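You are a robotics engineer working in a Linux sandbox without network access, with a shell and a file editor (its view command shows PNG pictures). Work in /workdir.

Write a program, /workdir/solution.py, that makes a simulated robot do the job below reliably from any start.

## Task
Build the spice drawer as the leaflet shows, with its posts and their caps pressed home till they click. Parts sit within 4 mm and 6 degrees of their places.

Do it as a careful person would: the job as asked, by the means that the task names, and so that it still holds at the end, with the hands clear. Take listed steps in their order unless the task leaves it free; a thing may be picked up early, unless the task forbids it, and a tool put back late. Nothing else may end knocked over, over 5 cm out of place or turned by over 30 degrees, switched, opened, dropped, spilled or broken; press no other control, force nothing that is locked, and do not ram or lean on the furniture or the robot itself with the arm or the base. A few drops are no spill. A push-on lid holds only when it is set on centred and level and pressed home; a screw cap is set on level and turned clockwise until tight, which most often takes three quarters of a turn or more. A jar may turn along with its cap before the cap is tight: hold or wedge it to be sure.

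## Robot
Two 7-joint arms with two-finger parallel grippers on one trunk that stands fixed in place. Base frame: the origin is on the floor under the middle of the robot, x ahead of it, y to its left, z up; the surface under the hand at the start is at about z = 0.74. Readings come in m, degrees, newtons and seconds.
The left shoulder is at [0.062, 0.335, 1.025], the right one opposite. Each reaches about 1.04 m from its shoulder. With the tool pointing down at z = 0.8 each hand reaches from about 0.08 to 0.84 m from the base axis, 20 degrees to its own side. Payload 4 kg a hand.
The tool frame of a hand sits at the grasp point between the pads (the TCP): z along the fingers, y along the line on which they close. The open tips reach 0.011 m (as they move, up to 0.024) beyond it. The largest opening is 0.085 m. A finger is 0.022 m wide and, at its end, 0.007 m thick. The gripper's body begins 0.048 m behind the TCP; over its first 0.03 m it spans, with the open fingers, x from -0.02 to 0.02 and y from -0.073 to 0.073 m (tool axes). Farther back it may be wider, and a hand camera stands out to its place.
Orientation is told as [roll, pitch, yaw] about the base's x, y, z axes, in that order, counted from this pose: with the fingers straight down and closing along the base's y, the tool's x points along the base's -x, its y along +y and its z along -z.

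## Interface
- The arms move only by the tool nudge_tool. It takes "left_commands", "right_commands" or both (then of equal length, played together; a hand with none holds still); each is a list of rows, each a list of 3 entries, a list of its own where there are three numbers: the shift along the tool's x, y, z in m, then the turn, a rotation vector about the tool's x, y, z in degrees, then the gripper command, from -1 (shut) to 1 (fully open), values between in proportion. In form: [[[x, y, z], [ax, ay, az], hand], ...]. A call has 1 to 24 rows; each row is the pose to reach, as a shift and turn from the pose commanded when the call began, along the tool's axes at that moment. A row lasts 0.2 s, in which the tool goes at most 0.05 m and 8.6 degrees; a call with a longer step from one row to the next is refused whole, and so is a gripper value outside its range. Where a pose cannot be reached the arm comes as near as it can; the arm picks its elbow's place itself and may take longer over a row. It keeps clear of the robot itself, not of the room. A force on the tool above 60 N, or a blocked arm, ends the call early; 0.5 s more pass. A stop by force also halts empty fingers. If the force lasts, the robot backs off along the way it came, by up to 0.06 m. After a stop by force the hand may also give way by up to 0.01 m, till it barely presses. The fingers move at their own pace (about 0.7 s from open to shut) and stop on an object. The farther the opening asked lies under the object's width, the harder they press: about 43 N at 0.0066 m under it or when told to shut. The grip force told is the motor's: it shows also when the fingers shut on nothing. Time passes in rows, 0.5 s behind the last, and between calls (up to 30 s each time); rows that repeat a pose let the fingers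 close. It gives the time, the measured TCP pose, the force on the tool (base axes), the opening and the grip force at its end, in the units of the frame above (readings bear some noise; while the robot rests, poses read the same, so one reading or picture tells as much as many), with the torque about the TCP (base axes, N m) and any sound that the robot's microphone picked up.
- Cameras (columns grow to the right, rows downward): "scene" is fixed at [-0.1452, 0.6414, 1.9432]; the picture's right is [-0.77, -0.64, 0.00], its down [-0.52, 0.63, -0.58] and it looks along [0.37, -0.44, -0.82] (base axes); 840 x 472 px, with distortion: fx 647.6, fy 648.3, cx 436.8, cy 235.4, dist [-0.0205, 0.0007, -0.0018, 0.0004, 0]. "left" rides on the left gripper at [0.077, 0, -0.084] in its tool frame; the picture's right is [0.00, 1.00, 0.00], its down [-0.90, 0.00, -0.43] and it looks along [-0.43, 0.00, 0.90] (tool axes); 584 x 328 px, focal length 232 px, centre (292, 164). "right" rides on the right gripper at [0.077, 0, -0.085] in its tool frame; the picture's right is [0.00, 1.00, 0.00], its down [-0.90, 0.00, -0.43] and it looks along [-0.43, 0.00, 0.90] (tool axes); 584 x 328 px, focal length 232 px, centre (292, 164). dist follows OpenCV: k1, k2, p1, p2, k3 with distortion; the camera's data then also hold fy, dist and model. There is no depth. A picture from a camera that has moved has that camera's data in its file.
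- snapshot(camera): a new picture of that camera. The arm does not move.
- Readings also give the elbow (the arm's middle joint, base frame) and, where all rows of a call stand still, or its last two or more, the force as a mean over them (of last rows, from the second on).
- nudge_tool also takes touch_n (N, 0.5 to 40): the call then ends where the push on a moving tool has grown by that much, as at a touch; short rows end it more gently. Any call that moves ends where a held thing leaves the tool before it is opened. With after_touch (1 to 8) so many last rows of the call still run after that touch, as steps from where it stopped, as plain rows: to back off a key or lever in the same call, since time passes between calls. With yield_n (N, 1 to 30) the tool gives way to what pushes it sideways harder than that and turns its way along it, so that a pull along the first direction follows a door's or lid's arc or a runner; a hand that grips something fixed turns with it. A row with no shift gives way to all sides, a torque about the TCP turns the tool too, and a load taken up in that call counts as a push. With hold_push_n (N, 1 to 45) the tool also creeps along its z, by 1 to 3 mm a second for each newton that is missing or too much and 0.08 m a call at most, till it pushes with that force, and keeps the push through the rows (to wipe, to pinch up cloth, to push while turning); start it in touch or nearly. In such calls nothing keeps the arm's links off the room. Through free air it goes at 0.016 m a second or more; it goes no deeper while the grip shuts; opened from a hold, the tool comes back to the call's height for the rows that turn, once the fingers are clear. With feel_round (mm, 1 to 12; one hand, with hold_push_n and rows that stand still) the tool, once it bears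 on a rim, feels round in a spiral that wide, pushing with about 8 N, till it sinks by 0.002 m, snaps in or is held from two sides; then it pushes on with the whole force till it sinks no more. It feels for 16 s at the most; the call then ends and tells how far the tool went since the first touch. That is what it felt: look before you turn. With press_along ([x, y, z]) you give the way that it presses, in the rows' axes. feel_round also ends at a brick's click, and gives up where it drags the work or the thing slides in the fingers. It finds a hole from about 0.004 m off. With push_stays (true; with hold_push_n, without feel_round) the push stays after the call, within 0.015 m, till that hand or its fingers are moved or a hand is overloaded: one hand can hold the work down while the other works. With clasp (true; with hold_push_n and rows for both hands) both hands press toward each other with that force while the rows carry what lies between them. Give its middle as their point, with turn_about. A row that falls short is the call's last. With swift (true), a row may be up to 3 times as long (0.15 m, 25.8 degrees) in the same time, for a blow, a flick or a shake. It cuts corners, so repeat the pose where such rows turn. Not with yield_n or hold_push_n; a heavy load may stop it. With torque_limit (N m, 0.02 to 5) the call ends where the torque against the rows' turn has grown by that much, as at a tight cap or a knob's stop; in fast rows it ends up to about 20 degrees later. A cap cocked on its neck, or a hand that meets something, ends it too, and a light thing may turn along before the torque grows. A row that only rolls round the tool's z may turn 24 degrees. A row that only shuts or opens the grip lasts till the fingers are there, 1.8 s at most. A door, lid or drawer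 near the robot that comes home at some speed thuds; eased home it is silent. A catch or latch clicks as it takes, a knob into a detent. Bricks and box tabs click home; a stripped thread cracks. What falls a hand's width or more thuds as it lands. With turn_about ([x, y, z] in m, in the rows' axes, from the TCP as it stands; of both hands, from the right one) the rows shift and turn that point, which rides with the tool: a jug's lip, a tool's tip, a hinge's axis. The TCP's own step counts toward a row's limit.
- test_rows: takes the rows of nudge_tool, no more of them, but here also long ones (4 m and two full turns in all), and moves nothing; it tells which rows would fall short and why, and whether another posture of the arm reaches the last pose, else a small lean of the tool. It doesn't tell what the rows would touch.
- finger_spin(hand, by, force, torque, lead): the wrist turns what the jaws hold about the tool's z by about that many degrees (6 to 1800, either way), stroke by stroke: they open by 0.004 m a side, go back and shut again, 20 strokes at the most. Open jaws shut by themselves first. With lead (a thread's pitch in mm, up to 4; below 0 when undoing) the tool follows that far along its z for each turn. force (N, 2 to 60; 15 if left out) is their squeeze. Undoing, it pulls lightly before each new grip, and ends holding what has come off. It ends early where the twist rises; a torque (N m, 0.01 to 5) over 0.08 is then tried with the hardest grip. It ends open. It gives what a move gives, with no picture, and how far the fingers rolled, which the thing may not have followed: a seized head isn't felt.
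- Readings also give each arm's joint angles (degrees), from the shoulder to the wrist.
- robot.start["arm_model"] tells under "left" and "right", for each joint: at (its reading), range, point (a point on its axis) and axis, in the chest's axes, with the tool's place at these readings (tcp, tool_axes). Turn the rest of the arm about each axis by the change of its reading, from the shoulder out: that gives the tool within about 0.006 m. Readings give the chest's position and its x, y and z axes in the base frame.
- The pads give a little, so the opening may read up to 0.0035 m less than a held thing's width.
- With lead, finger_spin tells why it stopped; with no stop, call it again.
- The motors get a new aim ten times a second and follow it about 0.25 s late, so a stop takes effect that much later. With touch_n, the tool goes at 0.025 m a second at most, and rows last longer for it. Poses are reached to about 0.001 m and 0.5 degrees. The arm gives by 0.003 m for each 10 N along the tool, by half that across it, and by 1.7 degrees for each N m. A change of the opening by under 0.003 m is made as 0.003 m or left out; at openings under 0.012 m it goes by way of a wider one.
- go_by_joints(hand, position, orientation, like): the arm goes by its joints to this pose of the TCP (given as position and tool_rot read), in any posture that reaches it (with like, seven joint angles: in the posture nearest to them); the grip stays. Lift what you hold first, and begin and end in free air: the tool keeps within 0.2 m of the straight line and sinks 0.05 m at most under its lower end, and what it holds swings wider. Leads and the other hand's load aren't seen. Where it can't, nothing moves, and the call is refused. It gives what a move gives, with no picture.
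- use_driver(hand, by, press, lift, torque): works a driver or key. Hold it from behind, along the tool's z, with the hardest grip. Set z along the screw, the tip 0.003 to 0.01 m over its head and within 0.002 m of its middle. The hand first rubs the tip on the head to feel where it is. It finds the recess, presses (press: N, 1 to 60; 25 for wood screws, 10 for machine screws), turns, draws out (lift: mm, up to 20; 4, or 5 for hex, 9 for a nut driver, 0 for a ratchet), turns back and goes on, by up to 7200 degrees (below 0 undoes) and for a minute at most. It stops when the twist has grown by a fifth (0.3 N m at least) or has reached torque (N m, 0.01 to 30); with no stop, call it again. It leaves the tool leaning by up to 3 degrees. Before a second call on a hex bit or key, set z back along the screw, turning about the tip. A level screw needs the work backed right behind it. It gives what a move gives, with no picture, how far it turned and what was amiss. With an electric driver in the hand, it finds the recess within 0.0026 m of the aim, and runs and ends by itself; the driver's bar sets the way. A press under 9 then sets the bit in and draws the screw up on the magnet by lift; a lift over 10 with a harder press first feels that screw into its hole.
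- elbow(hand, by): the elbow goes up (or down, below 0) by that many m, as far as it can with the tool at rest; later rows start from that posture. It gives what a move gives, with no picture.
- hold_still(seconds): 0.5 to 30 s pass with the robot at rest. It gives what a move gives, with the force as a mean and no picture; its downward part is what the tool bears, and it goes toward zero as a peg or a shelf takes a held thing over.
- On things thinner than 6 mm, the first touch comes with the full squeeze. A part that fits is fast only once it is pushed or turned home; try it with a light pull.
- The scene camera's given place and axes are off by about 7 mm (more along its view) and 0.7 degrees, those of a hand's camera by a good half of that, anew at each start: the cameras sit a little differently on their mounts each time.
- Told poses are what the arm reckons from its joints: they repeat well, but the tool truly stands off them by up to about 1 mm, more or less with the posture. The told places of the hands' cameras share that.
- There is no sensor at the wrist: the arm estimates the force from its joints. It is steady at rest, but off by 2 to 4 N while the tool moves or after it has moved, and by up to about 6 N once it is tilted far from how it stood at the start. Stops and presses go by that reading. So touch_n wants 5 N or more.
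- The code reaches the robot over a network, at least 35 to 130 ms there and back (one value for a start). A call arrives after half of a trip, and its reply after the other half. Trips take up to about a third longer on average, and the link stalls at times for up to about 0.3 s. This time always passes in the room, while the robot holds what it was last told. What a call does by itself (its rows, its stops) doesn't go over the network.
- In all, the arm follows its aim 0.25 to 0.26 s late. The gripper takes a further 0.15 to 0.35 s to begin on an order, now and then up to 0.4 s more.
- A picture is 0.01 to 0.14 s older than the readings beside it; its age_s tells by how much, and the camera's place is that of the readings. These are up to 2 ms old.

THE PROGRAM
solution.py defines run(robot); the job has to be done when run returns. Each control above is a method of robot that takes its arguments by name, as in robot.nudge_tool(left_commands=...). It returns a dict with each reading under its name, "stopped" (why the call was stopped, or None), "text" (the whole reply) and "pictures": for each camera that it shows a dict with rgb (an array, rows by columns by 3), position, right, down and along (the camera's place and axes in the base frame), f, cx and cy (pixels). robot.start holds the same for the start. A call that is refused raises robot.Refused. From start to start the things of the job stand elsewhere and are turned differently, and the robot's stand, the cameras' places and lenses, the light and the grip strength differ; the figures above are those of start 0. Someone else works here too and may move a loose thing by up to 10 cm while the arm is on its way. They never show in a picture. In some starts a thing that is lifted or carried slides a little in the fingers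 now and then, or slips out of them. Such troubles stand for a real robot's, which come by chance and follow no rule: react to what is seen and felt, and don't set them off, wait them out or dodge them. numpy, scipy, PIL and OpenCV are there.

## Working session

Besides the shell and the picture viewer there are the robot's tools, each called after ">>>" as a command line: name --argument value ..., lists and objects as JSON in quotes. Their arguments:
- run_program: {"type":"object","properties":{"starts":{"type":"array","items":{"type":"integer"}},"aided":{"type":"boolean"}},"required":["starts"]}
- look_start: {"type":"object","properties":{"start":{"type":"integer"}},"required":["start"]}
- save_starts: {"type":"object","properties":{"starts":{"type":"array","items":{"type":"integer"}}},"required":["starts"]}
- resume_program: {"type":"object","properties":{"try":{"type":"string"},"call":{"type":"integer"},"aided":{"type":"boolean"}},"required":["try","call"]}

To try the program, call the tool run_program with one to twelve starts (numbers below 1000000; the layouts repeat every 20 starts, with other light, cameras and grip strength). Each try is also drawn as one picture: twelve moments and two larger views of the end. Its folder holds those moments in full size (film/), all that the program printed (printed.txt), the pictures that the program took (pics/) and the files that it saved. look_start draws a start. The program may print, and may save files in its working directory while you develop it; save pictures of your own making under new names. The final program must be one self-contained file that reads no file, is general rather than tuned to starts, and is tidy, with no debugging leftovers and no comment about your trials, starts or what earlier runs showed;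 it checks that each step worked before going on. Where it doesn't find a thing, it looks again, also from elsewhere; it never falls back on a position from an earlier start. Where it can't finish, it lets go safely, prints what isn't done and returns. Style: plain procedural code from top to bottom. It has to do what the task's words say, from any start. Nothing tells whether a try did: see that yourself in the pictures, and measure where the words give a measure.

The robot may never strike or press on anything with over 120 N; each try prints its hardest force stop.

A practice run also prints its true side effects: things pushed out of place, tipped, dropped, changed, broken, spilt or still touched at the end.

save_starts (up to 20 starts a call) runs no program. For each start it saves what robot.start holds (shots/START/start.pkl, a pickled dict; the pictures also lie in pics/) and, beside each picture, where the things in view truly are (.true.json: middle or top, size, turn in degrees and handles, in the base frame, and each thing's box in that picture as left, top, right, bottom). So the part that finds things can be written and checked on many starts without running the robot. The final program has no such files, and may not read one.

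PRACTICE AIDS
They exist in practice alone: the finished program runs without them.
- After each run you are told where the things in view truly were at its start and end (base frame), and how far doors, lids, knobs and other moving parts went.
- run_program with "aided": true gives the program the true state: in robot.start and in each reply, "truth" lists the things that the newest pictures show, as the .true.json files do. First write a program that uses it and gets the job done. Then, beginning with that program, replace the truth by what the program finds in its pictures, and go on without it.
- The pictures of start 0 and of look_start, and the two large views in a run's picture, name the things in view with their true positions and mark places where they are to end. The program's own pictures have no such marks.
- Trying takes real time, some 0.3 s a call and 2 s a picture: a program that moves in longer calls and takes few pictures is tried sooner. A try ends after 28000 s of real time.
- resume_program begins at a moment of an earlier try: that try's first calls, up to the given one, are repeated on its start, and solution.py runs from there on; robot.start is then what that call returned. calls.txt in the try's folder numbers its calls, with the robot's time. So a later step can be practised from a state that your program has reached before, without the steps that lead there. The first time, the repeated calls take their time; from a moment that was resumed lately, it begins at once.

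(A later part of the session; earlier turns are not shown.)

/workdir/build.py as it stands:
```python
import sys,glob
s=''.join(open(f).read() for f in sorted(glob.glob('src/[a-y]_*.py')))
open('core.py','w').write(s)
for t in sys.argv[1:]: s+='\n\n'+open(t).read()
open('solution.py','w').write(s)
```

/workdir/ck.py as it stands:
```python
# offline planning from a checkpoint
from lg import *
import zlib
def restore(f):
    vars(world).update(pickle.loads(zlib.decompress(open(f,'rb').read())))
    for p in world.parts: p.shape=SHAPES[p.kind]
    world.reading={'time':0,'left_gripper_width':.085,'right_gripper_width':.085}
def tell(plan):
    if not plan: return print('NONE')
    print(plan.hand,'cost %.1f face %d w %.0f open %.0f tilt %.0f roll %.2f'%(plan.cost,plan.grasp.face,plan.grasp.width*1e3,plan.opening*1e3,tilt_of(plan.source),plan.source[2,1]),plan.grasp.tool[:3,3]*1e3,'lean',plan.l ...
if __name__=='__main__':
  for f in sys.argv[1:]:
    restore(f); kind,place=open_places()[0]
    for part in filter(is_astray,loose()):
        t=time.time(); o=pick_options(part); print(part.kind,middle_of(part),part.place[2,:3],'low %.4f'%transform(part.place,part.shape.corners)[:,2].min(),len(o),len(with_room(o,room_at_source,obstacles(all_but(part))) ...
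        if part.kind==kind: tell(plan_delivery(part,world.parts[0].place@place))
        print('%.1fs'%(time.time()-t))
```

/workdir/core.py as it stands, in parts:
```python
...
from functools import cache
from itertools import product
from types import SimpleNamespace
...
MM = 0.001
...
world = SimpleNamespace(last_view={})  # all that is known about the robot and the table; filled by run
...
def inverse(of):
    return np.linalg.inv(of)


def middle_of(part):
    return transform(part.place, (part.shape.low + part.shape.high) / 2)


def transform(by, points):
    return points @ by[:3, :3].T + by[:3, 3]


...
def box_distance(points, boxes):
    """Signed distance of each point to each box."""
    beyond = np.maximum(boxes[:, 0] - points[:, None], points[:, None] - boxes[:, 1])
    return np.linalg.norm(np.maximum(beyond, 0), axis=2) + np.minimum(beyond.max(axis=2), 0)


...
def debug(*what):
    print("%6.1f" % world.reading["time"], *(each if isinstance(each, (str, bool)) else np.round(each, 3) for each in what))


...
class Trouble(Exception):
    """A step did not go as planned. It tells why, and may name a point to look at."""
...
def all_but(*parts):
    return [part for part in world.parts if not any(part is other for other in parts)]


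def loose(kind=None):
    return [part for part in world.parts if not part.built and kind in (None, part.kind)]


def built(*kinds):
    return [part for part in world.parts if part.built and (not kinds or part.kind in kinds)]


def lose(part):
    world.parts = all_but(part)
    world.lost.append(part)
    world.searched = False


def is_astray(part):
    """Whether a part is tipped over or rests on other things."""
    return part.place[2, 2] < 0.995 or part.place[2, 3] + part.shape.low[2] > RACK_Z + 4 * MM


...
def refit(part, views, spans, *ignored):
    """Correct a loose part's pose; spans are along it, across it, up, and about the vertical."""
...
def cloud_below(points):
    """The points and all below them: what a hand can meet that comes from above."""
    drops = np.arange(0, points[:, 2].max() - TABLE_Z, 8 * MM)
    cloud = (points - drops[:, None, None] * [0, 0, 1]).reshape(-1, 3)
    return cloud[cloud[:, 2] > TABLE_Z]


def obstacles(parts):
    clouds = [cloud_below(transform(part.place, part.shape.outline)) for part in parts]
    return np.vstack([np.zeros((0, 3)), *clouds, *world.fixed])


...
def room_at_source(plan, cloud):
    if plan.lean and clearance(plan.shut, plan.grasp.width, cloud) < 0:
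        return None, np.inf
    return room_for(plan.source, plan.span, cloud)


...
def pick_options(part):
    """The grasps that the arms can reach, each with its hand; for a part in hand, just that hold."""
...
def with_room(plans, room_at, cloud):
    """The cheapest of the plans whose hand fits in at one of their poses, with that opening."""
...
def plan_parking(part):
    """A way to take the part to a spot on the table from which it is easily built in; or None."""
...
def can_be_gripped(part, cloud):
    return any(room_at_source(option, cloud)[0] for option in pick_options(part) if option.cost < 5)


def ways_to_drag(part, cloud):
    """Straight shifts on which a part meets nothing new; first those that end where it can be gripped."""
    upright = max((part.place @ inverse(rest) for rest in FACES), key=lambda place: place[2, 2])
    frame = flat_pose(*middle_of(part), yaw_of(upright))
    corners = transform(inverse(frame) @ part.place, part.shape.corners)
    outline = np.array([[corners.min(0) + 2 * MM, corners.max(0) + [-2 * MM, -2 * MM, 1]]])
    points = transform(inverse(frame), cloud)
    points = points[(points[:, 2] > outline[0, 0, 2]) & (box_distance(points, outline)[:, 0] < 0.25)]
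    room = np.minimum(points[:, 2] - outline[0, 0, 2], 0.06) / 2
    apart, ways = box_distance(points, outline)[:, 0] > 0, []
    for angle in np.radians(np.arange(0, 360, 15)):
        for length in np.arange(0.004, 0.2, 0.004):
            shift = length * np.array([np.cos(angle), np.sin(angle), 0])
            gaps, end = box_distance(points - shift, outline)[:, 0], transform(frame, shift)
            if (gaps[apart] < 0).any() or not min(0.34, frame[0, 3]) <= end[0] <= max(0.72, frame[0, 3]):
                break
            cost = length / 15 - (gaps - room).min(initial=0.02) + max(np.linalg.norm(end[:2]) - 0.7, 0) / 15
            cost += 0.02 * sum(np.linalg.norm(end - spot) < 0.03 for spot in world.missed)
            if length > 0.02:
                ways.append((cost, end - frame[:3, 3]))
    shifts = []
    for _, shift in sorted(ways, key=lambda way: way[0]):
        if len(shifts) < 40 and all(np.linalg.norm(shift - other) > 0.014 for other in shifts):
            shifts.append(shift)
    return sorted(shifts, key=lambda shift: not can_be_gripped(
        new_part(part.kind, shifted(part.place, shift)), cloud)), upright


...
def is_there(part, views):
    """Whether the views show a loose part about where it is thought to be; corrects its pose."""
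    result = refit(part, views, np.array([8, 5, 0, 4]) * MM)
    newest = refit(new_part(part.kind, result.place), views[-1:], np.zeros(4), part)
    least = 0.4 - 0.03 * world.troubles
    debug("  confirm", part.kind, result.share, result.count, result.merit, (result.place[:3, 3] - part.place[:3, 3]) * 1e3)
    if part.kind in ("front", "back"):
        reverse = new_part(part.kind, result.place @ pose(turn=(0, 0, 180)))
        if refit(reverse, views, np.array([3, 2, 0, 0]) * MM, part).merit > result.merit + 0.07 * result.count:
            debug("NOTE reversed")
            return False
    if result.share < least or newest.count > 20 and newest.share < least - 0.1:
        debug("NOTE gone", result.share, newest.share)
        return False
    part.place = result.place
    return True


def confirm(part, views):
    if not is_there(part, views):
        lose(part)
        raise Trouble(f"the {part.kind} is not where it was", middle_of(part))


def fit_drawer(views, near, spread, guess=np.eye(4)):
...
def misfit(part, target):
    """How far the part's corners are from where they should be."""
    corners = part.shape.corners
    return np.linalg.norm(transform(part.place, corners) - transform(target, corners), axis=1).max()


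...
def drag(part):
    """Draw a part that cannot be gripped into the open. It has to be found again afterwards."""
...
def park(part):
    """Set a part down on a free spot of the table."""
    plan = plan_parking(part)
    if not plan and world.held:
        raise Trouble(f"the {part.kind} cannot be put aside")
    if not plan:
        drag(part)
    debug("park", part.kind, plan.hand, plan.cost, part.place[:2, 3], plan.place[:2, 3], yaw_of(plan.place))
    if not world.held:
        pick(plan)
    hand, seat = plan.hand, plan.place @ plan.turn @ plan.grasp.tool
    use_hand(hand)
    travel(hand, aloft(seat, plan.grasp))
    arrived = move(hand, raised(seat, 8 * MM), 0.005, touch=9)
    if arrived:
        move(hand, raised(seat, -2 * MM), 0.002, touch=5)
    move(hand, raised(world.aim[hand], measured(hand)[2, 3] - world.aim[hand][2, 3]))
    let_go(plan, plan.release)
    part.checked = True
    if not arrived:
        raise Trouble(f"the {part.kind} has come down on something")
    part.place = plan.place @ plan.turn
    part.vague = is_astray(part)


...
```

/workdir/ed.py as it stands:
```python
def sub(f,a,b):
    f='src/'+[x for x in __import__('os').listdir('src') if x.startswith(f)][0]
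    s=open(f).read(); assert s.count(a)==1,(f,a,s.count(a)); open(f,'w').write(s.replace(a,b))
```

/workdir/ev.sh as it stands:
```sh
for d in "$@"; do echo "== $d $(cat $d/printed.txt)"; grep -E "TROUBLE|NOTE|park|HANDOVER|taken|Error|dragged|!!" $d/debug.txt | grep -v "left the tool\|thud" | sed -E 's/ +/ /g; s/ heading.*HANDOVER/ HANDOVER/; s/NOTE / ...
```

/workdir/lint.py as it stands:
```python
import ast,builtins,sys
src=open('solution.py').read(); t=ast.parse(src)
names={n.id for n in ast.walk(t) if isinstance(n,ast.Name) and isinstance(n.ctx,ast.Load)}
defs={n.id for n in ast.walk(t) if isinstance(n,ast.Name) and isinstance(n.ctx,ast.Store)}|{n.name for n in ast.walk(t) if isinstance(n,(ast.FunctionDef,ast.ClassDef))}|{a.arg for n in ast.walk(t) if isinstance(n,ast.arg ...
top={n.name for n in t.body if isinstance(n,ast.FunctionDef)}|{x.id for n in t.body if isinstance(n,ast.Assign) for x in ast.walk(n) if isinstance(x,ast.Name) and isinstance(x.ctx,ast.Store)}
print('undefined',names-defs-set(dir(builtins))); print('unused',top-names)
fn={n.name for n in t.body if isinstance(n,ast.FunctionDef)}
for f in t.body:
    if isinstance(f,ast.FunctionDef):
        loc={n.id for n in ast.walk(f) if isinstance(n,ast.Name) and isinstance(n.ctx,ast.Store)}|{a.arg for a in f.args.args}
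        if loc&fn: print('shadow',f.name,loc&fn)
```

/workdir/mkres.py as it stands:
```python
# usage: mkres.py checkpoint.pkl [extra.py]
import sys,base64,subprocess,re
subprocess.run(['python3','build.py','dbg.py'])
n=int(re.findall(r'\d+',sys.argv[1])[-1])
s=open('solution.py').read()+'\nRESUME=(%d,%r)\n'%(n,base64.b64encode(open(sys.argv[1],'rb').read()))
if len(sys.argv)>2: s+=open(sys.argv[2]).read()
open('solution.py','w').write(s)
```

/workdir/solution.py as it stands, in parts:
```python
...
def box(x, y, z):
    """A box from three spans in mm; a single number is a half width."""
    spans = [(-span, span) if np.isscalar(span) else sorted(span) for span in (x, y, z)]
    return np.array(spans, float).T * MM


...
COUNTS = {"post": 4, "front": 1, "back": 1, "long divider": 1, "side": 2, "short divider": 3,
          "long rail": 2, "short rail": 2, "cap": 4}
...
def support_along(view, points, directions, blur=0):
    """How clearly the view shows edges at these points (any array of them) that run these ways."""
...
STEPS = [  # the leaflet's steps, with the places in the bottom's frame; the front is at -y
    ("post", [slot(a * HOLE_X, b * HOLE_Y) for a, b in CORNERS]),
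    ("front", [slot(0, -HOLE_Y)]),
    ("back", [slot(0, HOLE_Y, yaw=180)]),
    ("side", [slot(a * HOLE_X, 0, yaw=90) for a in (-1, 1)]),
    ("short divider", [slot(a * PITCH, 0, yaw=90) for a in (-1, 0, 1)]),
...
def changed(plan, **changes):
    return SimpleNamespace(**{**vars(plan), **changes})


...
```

View /workdir/o.png

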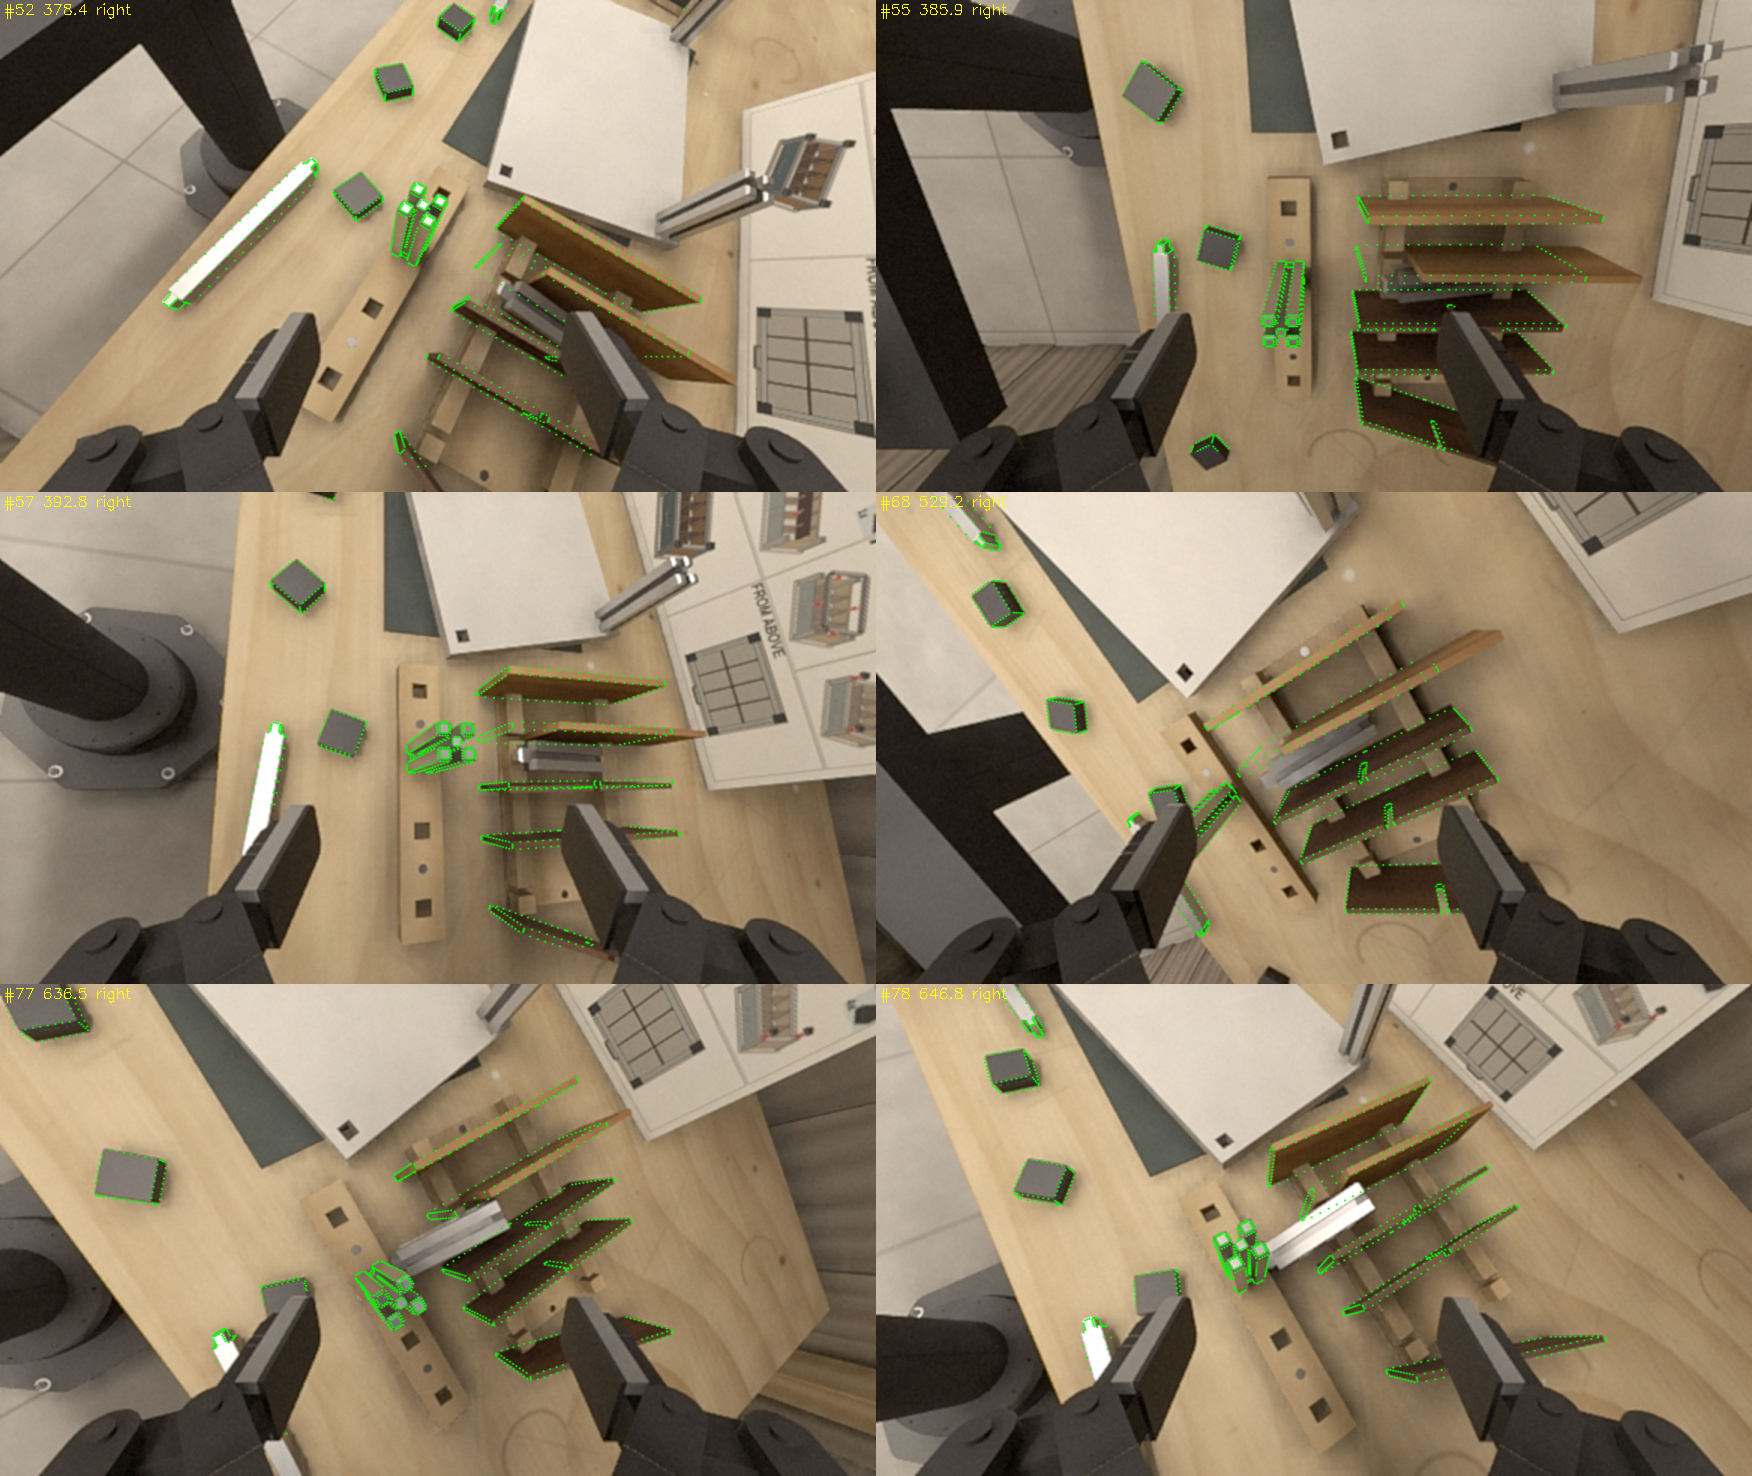

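```bash
cd /workdir; export OMP_NUM_THREADS=1; cat > /tmp/e.py <<'E'
from ed import sub
sub('a_','from itertools import product','from itertools import combinations, product')
sub('e_','''def ways_to_drag(part, cloud):''','''def gap_to(part, cloud):
    return box_distance(transform(inverse(part.place), cloud), part.shape.hull).min()


def plan_clearing(part):
    """A way to park a neighbour that keeps the hands from this part and does not lie under it; or None."""
    cloud = obstacles([part])
    near = sorted((other for other in loose() if other is not part and gap_to(other, cloud) > -1.5 * MM),
                  key=lambda other: gap_to(other, cloud))[:5]
    for count in range(4):
        for group in combinations(near, count):
            if can_be_gripped(part, obstacles(all_but(part, *group))):
                return next(filter(None, map(plan_parking, group)), None)
    return None


def ways_to_drag(part, cloud):''')
sub('f_','''    """Set a part down on a free spot of the table."""
    plan = plan_parking(part)
    if not plan and world.held:
        raise Trouble(f"the {part.kind} cannot be put aside")
    if not plan:
        drag(part)
    debug(''','''    """Set a part down on a free spot of the table; if it cannot be gripped, work it free."""
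    plan = plan_parking(part)
    if not plan and world.held:
        raise Trouble(f"the {part.kind} cannot be put aside")
    if not plan and not (plan := plan_clearing(part)):
        drag(part)
    part = plan.part
    debug(''')
sub('f_','''    result = refit(part, views, np.array([8, 5, 0, 4]) * MM)
    newest''','''    result = max((refit(part, views, np.array(spans) * MM) for spans in ([8, 5, 0, 4], [0.4 * part.shape.high[0] / MM, 0, 0, 0])),
                 key=lambda result: result.merit)
    newest''')
E
python3 /tmp/e.py; python3 build.py dbg.py; cat > t51.py <<'E'
from ck import *
for f in sys.argv[1:]:
    restore(f)
    for part in filter(is_astray,loose()):
        t=time.time(); print(f,part.kind,middle_of(part),end=' ')
        plan=plan_parking(part) or plan_clearing(part)
        if plan: print(plan.part.kind,plan.part.place[:2,3],'->',plan.place[:3,3],plan.place[2,:3],end=' ')
        tell(plan); print('  %.1fs'%(time.time()-t))
E
python3 t51.py runs/028_start117/ck_0243.pkl runs/028_start117/ck_0277.pkl runs/028_start117/ck_0311.pkl runs/028_start118/ck_1191.pkl runs/028_start118/ck_1282.pkl
```

```text
runs/028_start117/ck_0243.pkl post [ 0.68 -0.23  0.77] NONE
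  97.9s
runs/028_start117/ck_0277.pkl post [ 0.67 -0.23  0.77] NONE
  127.1s
runs/028_start117/ck_0311.pkl post [ 0.62 -0.23  0.77] short divider [ 0.7  -0.26] -> [ 0.61 -0.44  0.74] [0. 0. 1.] right cost 0.7 face 0 w 5 open 21 tilt 15 roll -0.00 [-2.36  0.   52.24] lean 0 
  114.7s
runs/028_start118/ck_1191.pkl cap [ 0.53 -0.36  0.76] cap [ 0.52 -0.36] -> [ 0.48 -0.36  0.75] [0.   0.64 0.77] right cost 3.7 face 1 w 31 open 47 tilt -5 roll 0.00 [ 0.   15.66  8.04] lean 0 
  23.1s
runs/028_start118/ck_1282.pkl cap [ 0.53 -0.36  0.76] cap [ 0.54 -0.36] -> [ 0.48 -0.36  0.75] [0.   0.64 0.77] right cost 3.8 face 3 w 31 open 47 tilt -6 roll -0.01 [-15.66   0.     8.04] lean 0 
  21.7s
```

```bash
cd /workdir; export OMP_NUM_THREADS=1; cat > /tmp/e.py <<'E'
from ed import sub
sub('e_','''    options, cloud = pick_options(part), obstacles(all_but(part))
    if not options:
        return None
    drawer''','''    cloud = obstacles(all_but(part))
    options = [option for option in pick_options(part) if room_at_source(option, cloud)[0]]
    if not options:
        return None
    drawer''')
E
python3 /tmp/e.py; python3 build.py dbg.py; cat > t52.py <<'E'
from ck import *
restore('runs/028_start117/ck_0243.pkl')
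part=[p for p in loose() if is_astray(p)][0]
cloud=obstacles([part])
o=pick_options(part); print(len(o), min(x.cost for x in o))
print('fixed only',[round(x.cost,1) for x in with_room(o,room_at_source,obstacles(built()))][:10])
for p in loose(): 
    if p is not part and gap_to(p,cloud)<0.1: print(p.kind,middle_of(p),gap_to(p,cloud)*1e3)
E
python3 t52.py
```

```text
34 0.146114752024898
fixed only [np.float64(0.1), np.float64(0.1), np.float64(0.4), np.float64(1.2), np.float64(5.3), np.float64(0.6), np.float64(5.7), np.float64(5.5), np.float64(0.7), np.float64(1.4)]
post [ 0.56 -0.23  0.8 ] 8.709137708848857
front [0.61 0.27 0.78] -0.7783173011627317
back [0.61 0.33 0.78] -0.777870069218309
long divider [0.61 0.38 0.77] -0.2779240260420957
side [ 0.7  -0.21  0.78] -2.1611785361195763
side [ 0.7  -0.17  0.78] -1.0639283701100706
short divider [ 0.7  -0.26  0.77] -1.3147185351308188
short divider [ 0.7  -0.3   0.77] -0.43335390555792946
short divider [ 0.7  -0.39  0.77] 42.90868296596716
long rail [0.61 0.45 0.75] 35.777559891509554
short rail [0.49 0.15 0.75] 35.88379945890994
short rail [ 0.43 -0.28  0.75] 87.68235207358818
cap [ 0.49 -0.21  0.75] 25.792315252374244
cap [ 0.45 -0.08  0.75] 92.03979817701993
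```

```bash
cd /workdir; export OMP_NUM_THREADS=1; cat > /tmp/e.py <<'E'
from ed import sub
sub('e_','''def gap_to(part, cloud):
    return box_distance(transform(inverse(part.place), cloud), part.shape.hull).min()
''','''def gap_below(part, other):
    """How far the other part is from this one and from the space under it."""
    cloud = cloud_below(transform(part.place, part.shape.outline))
    return box_distance(transform(inverse(other.place), cloud), other.shape.hull).min()
''')
sub('e_','''    cloud = obstacles([part])
    near = sorted((other for other in loose() if other is not part and gap_to(other, cloud) > -1.5 * MM),
                  key=lambda other: gap_to(other, cloud))[:5]
''','''    near = sorted((other for other in loose() if other is not part and gap_below(part, other) > -2 * MM),
                  key=lambda other: gap_below(part, other))[:5]
''')
E
python3 /tmp/e.py; python3 build.py dbg.py; python3 t51.py runs/028_start117/ck_0243.pkl runs/028_start117/ck_0277.pkl runs/028_start117/ck_0311.pkl
```

```text
runs/028_start117/ck_0243.pkl post [ 0.68 -0.23  0.77] side [ 0.7  -0.21] -> [ 0.61 -0.44  0.74] [0. 0. 1.] right cost 1.4 face 0 w 6 open 22 tilt 15 roll 0.00 [29.06  0.   68.27] lean 0 
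  8.9s
runs/028_start117/ck_0277.pkl post [ 0.67 -0.23  0.77] side [ 0.71 -0.21] -> [ 0.61 -0.44  0.74] [0. 0. 1.] right cost 1.2 face 0 w 6 open 22 tilt 15 roll 0.00 [-3.44  0.   68.27] lean 0 
  7.3s
runs/028_start117/ck_0311.pkl post [ 0.62 -0.23  0.77] post [ 0.56 -0.23] -> [ 0.49 -0.28  0.75] [0. 0. 1.] right cost 2.0 face 0 w 24 open 40 tilt 5 roll 0.00 [ 0.55 -0.   80.8 ] lean 0 
  35.8s
```

```bash
cd /workdir; export OMP_NUM_THREADS=1; cat > /tmp/e.py <<'E'
from ed import sub
sub('f_','''    result = max((refit(part, views, np.array(spans) * MM) for spans in ([8, 5, 0, 4], [0.4 * part.shape.high[0] / MM, 0, 0, 0])),
                 key=lambda result: result.merit)
''','''    searches = np.array([8, 5, 0, 4]) * MM, np.array([part.shape.high[0], 0, 0, 0])
    result = max((refit(part, views, spans) for spans in searches), key=lambda result: result.merit)
''')
sub('f_','''def confirm(part, views):
    if not is_there(part, views):
        lose(part)
        raise''','''def confirm(part, views):
    before = part.place
    if not (there := is_there(part, views)):
        lose(part)
    if not there or misfit(part, before) > 0.02:
        raise''')
E
python3 /tmp/e.py; python3 mkres.py runs/028_start117/ck_0243.pkl; python3 lint.py
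```

```text
undefined set()
unused {'run'}
```

>>> resume_program --try "028_start117" --call 243 --aided true

```text
start 117: the program ran to its end; ended at 2060 s after 1014 calls; force stops 0; side effects: none; picture: runs/030_start117/film.png
truly, at the start (base frame, m): drawer bottom middle [0.652, 0.037, 0.751], turned 102.0 degrees; drawer front middle [0.615, 0.268, 0.777], turned 0.0 degrees; drawer back middle [0.615, 0.328, 0.777], turned -180.0 degrees; drawer side middle [0.695, -0.165, 0.777], turned 0.0 degrees; long rail middle [0.606, 0.449, 0.747], turned 3.0 degrees; short rail middle [0.49, 0.152, 0.747], turned -84.0 degrees; drawer side middle [0.695, -0.21, 0.777], turned 0.0 degrees; long rail middle [0.738, 0.527, 0.747], turned -6.0 degrees; short rail middle [0.431, -0.282, 0.747], turned 83.0 degrees; short divider middle [0.695, -0.255, 0.773], turned 0.0 degrees; short divider middle [0.695, -0.3, 0.773], turned 0.0 degrees; short divider middle [0.696, -0.391, 0.769], turned -22.0 degrees; long divider middle [0.615, 0.38, 0.773], turned 0.0 degrees; corner post middle [0.555, -0.17, 0.796], turned -90.0 degrees; corner post middle [0.555, -0.23, 0.796], turned -90.0 degrees; corner post middle [0.555, -0.29, 0.796], turned -90.0 degrees
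truly, at the end (base frame, m): drawer bottom middle [0.652, 0.037, 0.751], turned 102.0 degrees; drawer front middle [0.56, 0.018, 0.792], turned -78.0 degrees; drawer back middle [0.734, 0.054, 0.792], turned 102.0 degrees; drawer side middle [0.623, 0.17, 0.792], turned 12.0 degrees; long rail middle [0.568, 0.019, 0.832], turned -78.0 degrees; short rail middle [0.623, 0.169, 0.832], turned -168.0 degrees; drawer side middle [0.682, -0.096, 0.792], turned 12.0 degrees; long rail middle [0.736, 0.055, 0.832], turned -78.0 degrees; short rail middle [0.681, -0.096, 0.832], turned 12.0 degrees; short divider middle [0.652, 0.036, 0.788], turned 12.0 degrees; short divider middle [0.666, -0.027, 0.788], turned 12.0 degrees; short divider middle [0.638, 0.1, 0.788], turned 12.0 degrees; long divider middle [0.653, 0.036, 0.788], turned -78.0 degrees; corner post middle [0.708, 0.188, 0.799], turned -78.0 degrees; corner post middle [0.539, 0.151, 0.799], turned -78.0 degrees; corner post middle [0.765, -0.078, 0.799], turned -168.0 degrees
DONE 21
```

```bash
cd /workdir; export OMP_NUM_THREADS=1; sh ev.sh runs/030_start117; python3 mkres.py runs/028_start118/ck_1191.pkl
```

```text
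== runs/030_start117 DONE 21
 449.1 park side right 1.366 [ 0.69 -0.21] [ 0.61 -0.44] 0.0
 470.6 TROUBLE Trouble( the side is not where it was [ 0.74 -0.21 0.78]
 515.3 park side right 1.162 [ 0.74 -0.21] [ 0.61 -0.44] 0.0
 563.5 TROUBLE Trouble( no post can be brought to its place [0.65 0.04 0.76]
 610.2 park short divider right 1.932 [ 0.7 -0.26] [ 0.61 -0.48] 0.0
 665.3 TROUBLE Trouble( no post can be brought to its place [0.65 0.04 0.76]
 710.6 BUILD post right 5.473 [ 0.65 -0.23] to [ 0.6 -0.11] HANDOVER
 786.1 taken 24.0 [ 2.1 -2.4 3.1] [-0.2 1.2 -4.3]
1581.6 gone 0.589 0.086
1581.6 TROUBLE Trouble( the short rail is not where it was [ 0.43 -0.28 0.75]
1607.9 found short rail [ 0.45 -0.35 0.75] [ 0. -0.08 1. ] 83.003
```

>>> resume_program --try "028_start118" --call 1191 --aided true

```text
start 118: the program ran to its end; ended at 2200 s after 133 calls; force stops 0; side effects: none; picture: runs/031_start118/film.png
truly, at the start (base frame, m): drawer bottom middle [0.685, 0.0, 0.751], turned -90.0 degrees; drawer front middle [0.665, 0.218, 0.777], turned 0.0 degrees; drawer back middle [0.665, 0.278, 0.777], turned -180.0 degrees; drawer side middle [0.745, -0.215, 0.777], turned 0.0 degrees; long rail middle [0.599, 0.382, 0.747], turned -176.0 degrees; short rail middle [0.818, 0.066, 0.747], turned 86.0 degrees; drawer side middle [0.745, -0.26, 0.777], turned 0.0 degrees; long rail middle [0.663, 0.542, 0.747], turned 129.0 degrees; short rail middle [0.48, -0.212, 0.747], turned 85.0 degrees; short divider middle [0.745, -0.305, 0.773], turned 0.0 degrees; short divider middle [0.745, -0.35, 0.773], turned 0.0 degrees; short divider middle [0.744, -0.394, 0.773], turned 0.0 degrees; long divider middle [0.665, 0.33, 0.773], turned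 0.0 degrees; corner post middle [0.605, -0.22, 0.796], turned -90.0 degrees; corner post middle [0.605, -0.28, 0.796], turned -90.0 degrees; corner post middle [0.605, -0.34, 0.796], turned -90.0 degrees
truly, at the end (base frame, m): drawer bottom middle [0.676, 0.001, 0.751], turned -91.0 degrees; drawer front middle [0.582, 0.002, 0.792], turned -91.0 degrees; drawer back middle [0.76, -0.001, 0.792], turned 89.0 degrees; drawer side middle [0.673, -0.135, 0.792], turned -1.0 degrees; long rail middle [0.59, 0.003, 0.832], turned -91.0 degrees; short rail middle [0.679, 0.136, 0.832], turned 179.0 degrees; drawer side middle [0.679, 0.137, 0.792], turned -1.0 degrees; long rail middle [0.761, -0.001, 0.832], turned 89.0 degrees; short rail middle [0.672, -0.135, 0.832], turned -1.0 degrees; short divider middle [0.676, 0.001, 0.788], turned -1.0 degrees; short divider middle [0.677, 0.066, 0.788], turned -1.0 degrees; short divider middle [0.674, -0.064, 0.788], turned -1.0 degrees; long divider middle [0.675, 0.0, 0.788], turned -92.0 degrees; corner post middle [0.765, 0.134, 0.799], turned -91.0 degrees; corner post middle [0.758, -0.137, 0.799], turned -1.0 degrees; corner post middle [0.593, 0.139, 0.799], turned -91.0 degrees
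DONE 21
```

```bash
cd /workdir; export OMP_NUM_THREADS=1; sh ev.sh runs/031_start118; ls runs/028_start121 | grep ck_; grep CK runs/028_start121/debug.txt
```

```text
== runs/031_start118 DONE 21
1982.2 BUILD cap left 7.804 [ 0.52 -0.36] to [0.59 0.14] HANDOVER
2070.7 taken 30.7 [ 3.7 -0.7 0.7] [ 1.2 -2.2 2.1]
ck_0088.pkl
ck_0133.pkl
ck_0176.pkl
ck_0222.pkl
ck_0264.pkl
ck_0308.pkl
ck_0335.pkl
ck_0359.pkl
ck_0383.pkl
ck_0407.pkl
ck_0431.pkl
ck_0471.pkl
CK 88 154.8
CK 133 253.6
CK 176 319.1
CK 222 389.1
CK 264 455.1
CK 308 527.0
CK 335 581.7
CK 359 631.1
CK 383 680.0
CK 407 728.5
CK 431 778.5
CK 471 864.1
```

```bash
cd /workdir; export OMP_NUM_THREADS=1; grep CK runs/028_start118/debug.txt | tail -8; python3 mkres.py runs/028_start118/ck_1125.pkl
```

```text
CK 1085 1764.9
CK 1125 1828.7
CK 1191 1981.0
CK 1223 2055.9
CK 1282 2194.9
CK 1341 2333.8
CK 1400 2470.3
CK 1432 2543.7
```

>>> resume_program --try "028_start118" --call 1125 --aided true

```text
start 118: the program ran to its end; ended at 2217 s after 191 calls; force stops 0; side effects: none; picture: runs/032_start118/film.png
truly, at the start (base frame, m): drawer bottom middle [0.685, 0.0, 0.751], turned -90.0 degrees; drawer front middle [0.665, 0.218, 0.777], turned 0.0 degrees; drawer back middle [0.665, 0.278, 0.777], turned -180.0 degrees; drawer side middle [0.745, -0.215, 0.777], turned 0.0 degrees; long rail middle [0.599, 0.382, 0.747], turned -176.0 degrees; short rail middle [0.818, 0.066, 0.747], turned 86.0 degrees; drawer side middle [0.745, -0.26, 0.777], turned 0.0 degrees; long rail middle [0.663, 0.542, 0.747], turned 129.0 degrees; short rail middle [0.48, -0.212, 0.747], turned 85.0 degrees; short divider middle [0.745, -0.305, 0.773], turned 0.0 degrees; short divider middle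 [0.745, -0.35, 0.773], turned 0.0 degrees; short divider middle [0.744, -0.394, 0.773], turned 0.0 degrees; long divider middle [0.665, 0.33, 0.773], turned 0.0 degrees; corner post middle [0.605, -0.22, 0.796], turned -90.0 degrees; corner post middle [0.605, -0.28, 0.796], turned -90.0 degrees; corner post middle [0.605, -0.34, 0.796], turned -90.0 degrees
truly, at the end (base frame, m): drawer bottom middle [0.676, 0.001, 0.751], turned -91.0 degrees; drawer front middle [0.582, 0.002, 0.792], turned -91.0 degrees; drawer back middle [0.76, -0.001, 0.792], turned 89.0 degrees; drawer side middle [0.673, -0.135, 0.792], turned -1.0 degrees; long rail middle [0.59, 0.003, 0.832], turned -91.0 degrees; short rail middle [0.679, 0.136, 0.832], turned 179.0 degrees; drawer side middle [0.679, 0.137, 0.792], turned -1.0 degrees; long rail middle [0.761, -0.001, 0.832], turned 89.0 degrees; short rail middle [0.672, -0.135, 0.832], turned -1.0 degrees; short divider middle [0.676, 0.001, 0.788], turned -1.0 degrees; short divider middle [0.677, 0.066, 0.788], turned -1.0 degrees; short divider middle [0.674, -0.064, 0.788], turned -1.0 degrees; long divider middle [0.675, 0.0, 0.788], turned -92.0 degrees; corner post middle [0.765, 0.134, 0.799], turned -91.0 degrees; corner post middle [0.758, -0.137, 0.799], turned -1.0 degrees; corner post middle [0.593, 0.139, 0.799], turned -91.0 degrees
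DONE 21
```

```bash
cd /workdir; export OMP_NUM_THREADS=1; sh ev.sh runs/032_start118; python3 mkres.py runs/028_start121/ck_0308.pkl
```

```text
== runs/032_start118 DONE 21
1829.8 drag cap right 0.015 [ 0.57 -0.44 0.76] [-0.02 -0.01 0. ] [-0. 0. 0.01] 0.0 0.0
1878.9 dragged [-20.3 -4.95 -0.47] [6. 0.6 6.4]
1880.6 TROUBLE Trouble( the cap cannot be gripped where it lies [ 0.55 -0.44 0.76]
1915.1 found cap [ 0.55 -0.44 0.76] [-0.01 1. 0.01] 73.278
1915.1 park cap right 4.266 [ 0.54 -0.44] [ 0.48 -0.36] 180.0
1993.0 TROUBLE Trouble( no cap can be brought to its place [ 0.68 -0. 0.76]
2058.9 found cap [ 0.48 -0.36 0.75] [-0.01 0. 1. ] -179.863
```

>>> resume_program --try "028_start121" --call 308 --aided true

```text
start 121: the program ran to its end; ended at 1744 s after 801 calls; force stops 0; side effects: none; picture: runs/033_start121/film.png
truly, at the start (base frame, m): drawer bottom middle [0.553, 0.04, 0.751], turned -115.0 degrees; drawer front middle [0.474, 0.557, 0.773], turned -172.0 degrees; drawer back middle [0.515, 0.328, 0.777], turned -180.0 degrees; drawer side middle [0.595, -0.165, 0.777], turned 0.0 degrees; long rail middle [0.649, 0.434, 0.747], turned -174.0 degrees; short rail middle [0.341, 0.153, 0.747], turned -95.0 degrees; drawer side middle [0.595, -0.21, 0.777], turned 0.0 degrees; long rail middle [0.541, 0.484, 0.747], turned -3.0 degrees; short rail middle [0.372, -0.081, 0.747], turned -89.0 degrees; short divider middle [0.595, -0.255, 0.773], turned 0.0 degrees; short divider middle [0.595, -0.3, 0.773], turned 0.0 degrees; short divider middle [0.595, -0.345, 0.773], turned 0.0 degrees; long divider middle [0.515, 0.38, 0.773], turned 0.0 degrees; corner post middle [0.455, -0.17, 0.796], turned -90.0 degrees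; corner post middle [0.455, -0.23, 0.796], turned -90.0 degrees; corner post middle [0.455, -0.29, 0.796], turned -90.0 degrees
truly, at the end (base frame, m): drawer bottom middle [0.554, 0.04, 0.751], turned -115.0 degrees; drawer front middle [0.469, 0.079, 0.792], turned -115.0 degrees; drawer back middle [0.629, 0.004, 0.792], turned 65.0 degrees; drawer side middle [0.497, -0.083, 0.792], turned -25.0 degrees; long rail middle [0.632, 0.004, 0.832], turned -115.0 degrees; short rail middle [0.497, -0.083, 0.832], turned -25.0 degrees; drawer side middle [0.61, 0.163, 0.792], turned -25.0 degrees; long rail middle [0.476, 0.075, 0.832], turned 65.0 degrees; short rail middle [0.61, 0.163, 0.832], turned -24.0 degrees; short divider middle [0.527, -0.019, 0.788], turned -25.0 degrees; short divider middle [0.581, 0.099, 0.788], turned -25.0 degrees; short divider middle [0.554, 0.04, 0.788], turned -25.0 degrees; long divider middle [0.554, 0.039, 0.788], turned 65.0 degrees; corner post middle [0.532, 0.199, 0.799], turned -115.0 degrees; corner post middle [0.689, 0.127, 0.799], turned -115.0 degrees; corner post middle [0.575, -0.12, 0.799], turned -115.0 degrees
DONE 21
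```

```bash
cd /workdir; sh ev.sh runs/033_start121
```

```text
== runs/033_start121 DONE 21
 528.1 BUILD front left 6.982 [0.47 0.4 ] to [0.47 0.07] HANDOVER
 594.7 taken 5.9 [-1. -2.4 0.8] [ 1.7 -0.1 0.4]
1032.1 TROUBLE Trouble( the short divider has slipped out [ 0.59 -0.26 0.86]
1075.2 found short divider [ 0.59 -0.26 0.77] [ 0. -0. 1.] -0.08
```

```bash
cd /workdir; python3 final.py; awk 'length>120{print FILENAME": "FNR": "$0}' final_solution.py
```

```text
long lines: [782, 1093, 1147, 1548, 2181]
2185 lines
final_solution.py: 782:                  [*spans[:3], 0, 0, np.degrees(spans[3] / radius)], [3 * MM, 3 * MM, MM if spans[2] else 1e-5, 0.01, 0.01, 3])
final_solution.py: 1093:         total = sum(support_along(view, transform(turn, points) + shifts[:, None], directions @ turn[:3, :3].T, 1.5).sum(1)
final_solution.py: 1147:         *(box(half - 20, y, (0, 4)) for y in (5, 15)), *(box((a * (half - 46), a * (half - 30)), 20, (0, 24)) for a in (-1, 1))]
final_solution.py: 1548:         plans = [changed(each, shift=shift, cost=each.cost + 50 * abs(np.cross(each.lever, way)[2]) - 20 * each.lever @ way)
final_solution.py: 2181:         missing = [f"{len(places) - len(built(kind))} x {kind}" for kind, places in STEPS if len(built(kind)) < len(places)]
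```

```bash
cd /workdir; cat > /tmp/e.py <<'E'
from ed import sub
sub('d_f','''                 [*spans[:3], 0, 0, np.degrees(spans[3] / radius)], [3 * MM, 3 * MM, MM if spans[2] else 1e-5, 0.01, 0.01, 3])''',
'''                 [*spans[:3], 0, 0, np.degrees(spans[3] / radius)],
                 [3 * MM, 3 * MM, MM if spans[2] else 1e-5, 0.01, 0.01, 3])''')
sub('d_s','''        total = sum(support_along(view, transform(turn, points) + shifts[:, None], directions @ turn[:3, :3].T, 1.5).sum(1)
                    for view, points, directions in seen)''','''        total = sum(support_along(view, transform(turn, points) + shifts[:, None], ways @ turn[:3, :3].T, 1.5).sum(1)
                    for view, points, ways in seen)''')
sub('e_','''(0, 4)) for y in (5, 15)), *(box(''','''(0, 4)) for y in (5, 15)),
        *(box(''')
sub('e_','''        plans = [changed(each, shift=shift, cost=each.cost + 50 * abs(np.cross(each.lever, way)[2]) - 20 * each.lever @ way)
                 for each in presses]''','''        plans = [changed(each, shift=shift,
                         cost=each.cost + 50 * abs(np.cross(each.lever, way)[2]) - 20 * each.lever @ way)
                 for each in presses]''')
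sub('g_','''        missing = [f"{len(places) - len(built(kind))} x {kind}" for kind, places in STEPS if len(built(kind)) < len(places)]
''','''        missing = [f"{count - len(built(kind))} x {kind}" for kind, count in COUNTS.items() if count > len(built(kind))]
''')
E
python3 /tmp/e.py; python3 final.py go; python3 lint.py; grep -nE "debug|note\(|checkpoint|open\(|truth" solution.py
```

```text
long lines: []
2188 lines
undefined set()
unused {'run'}
```

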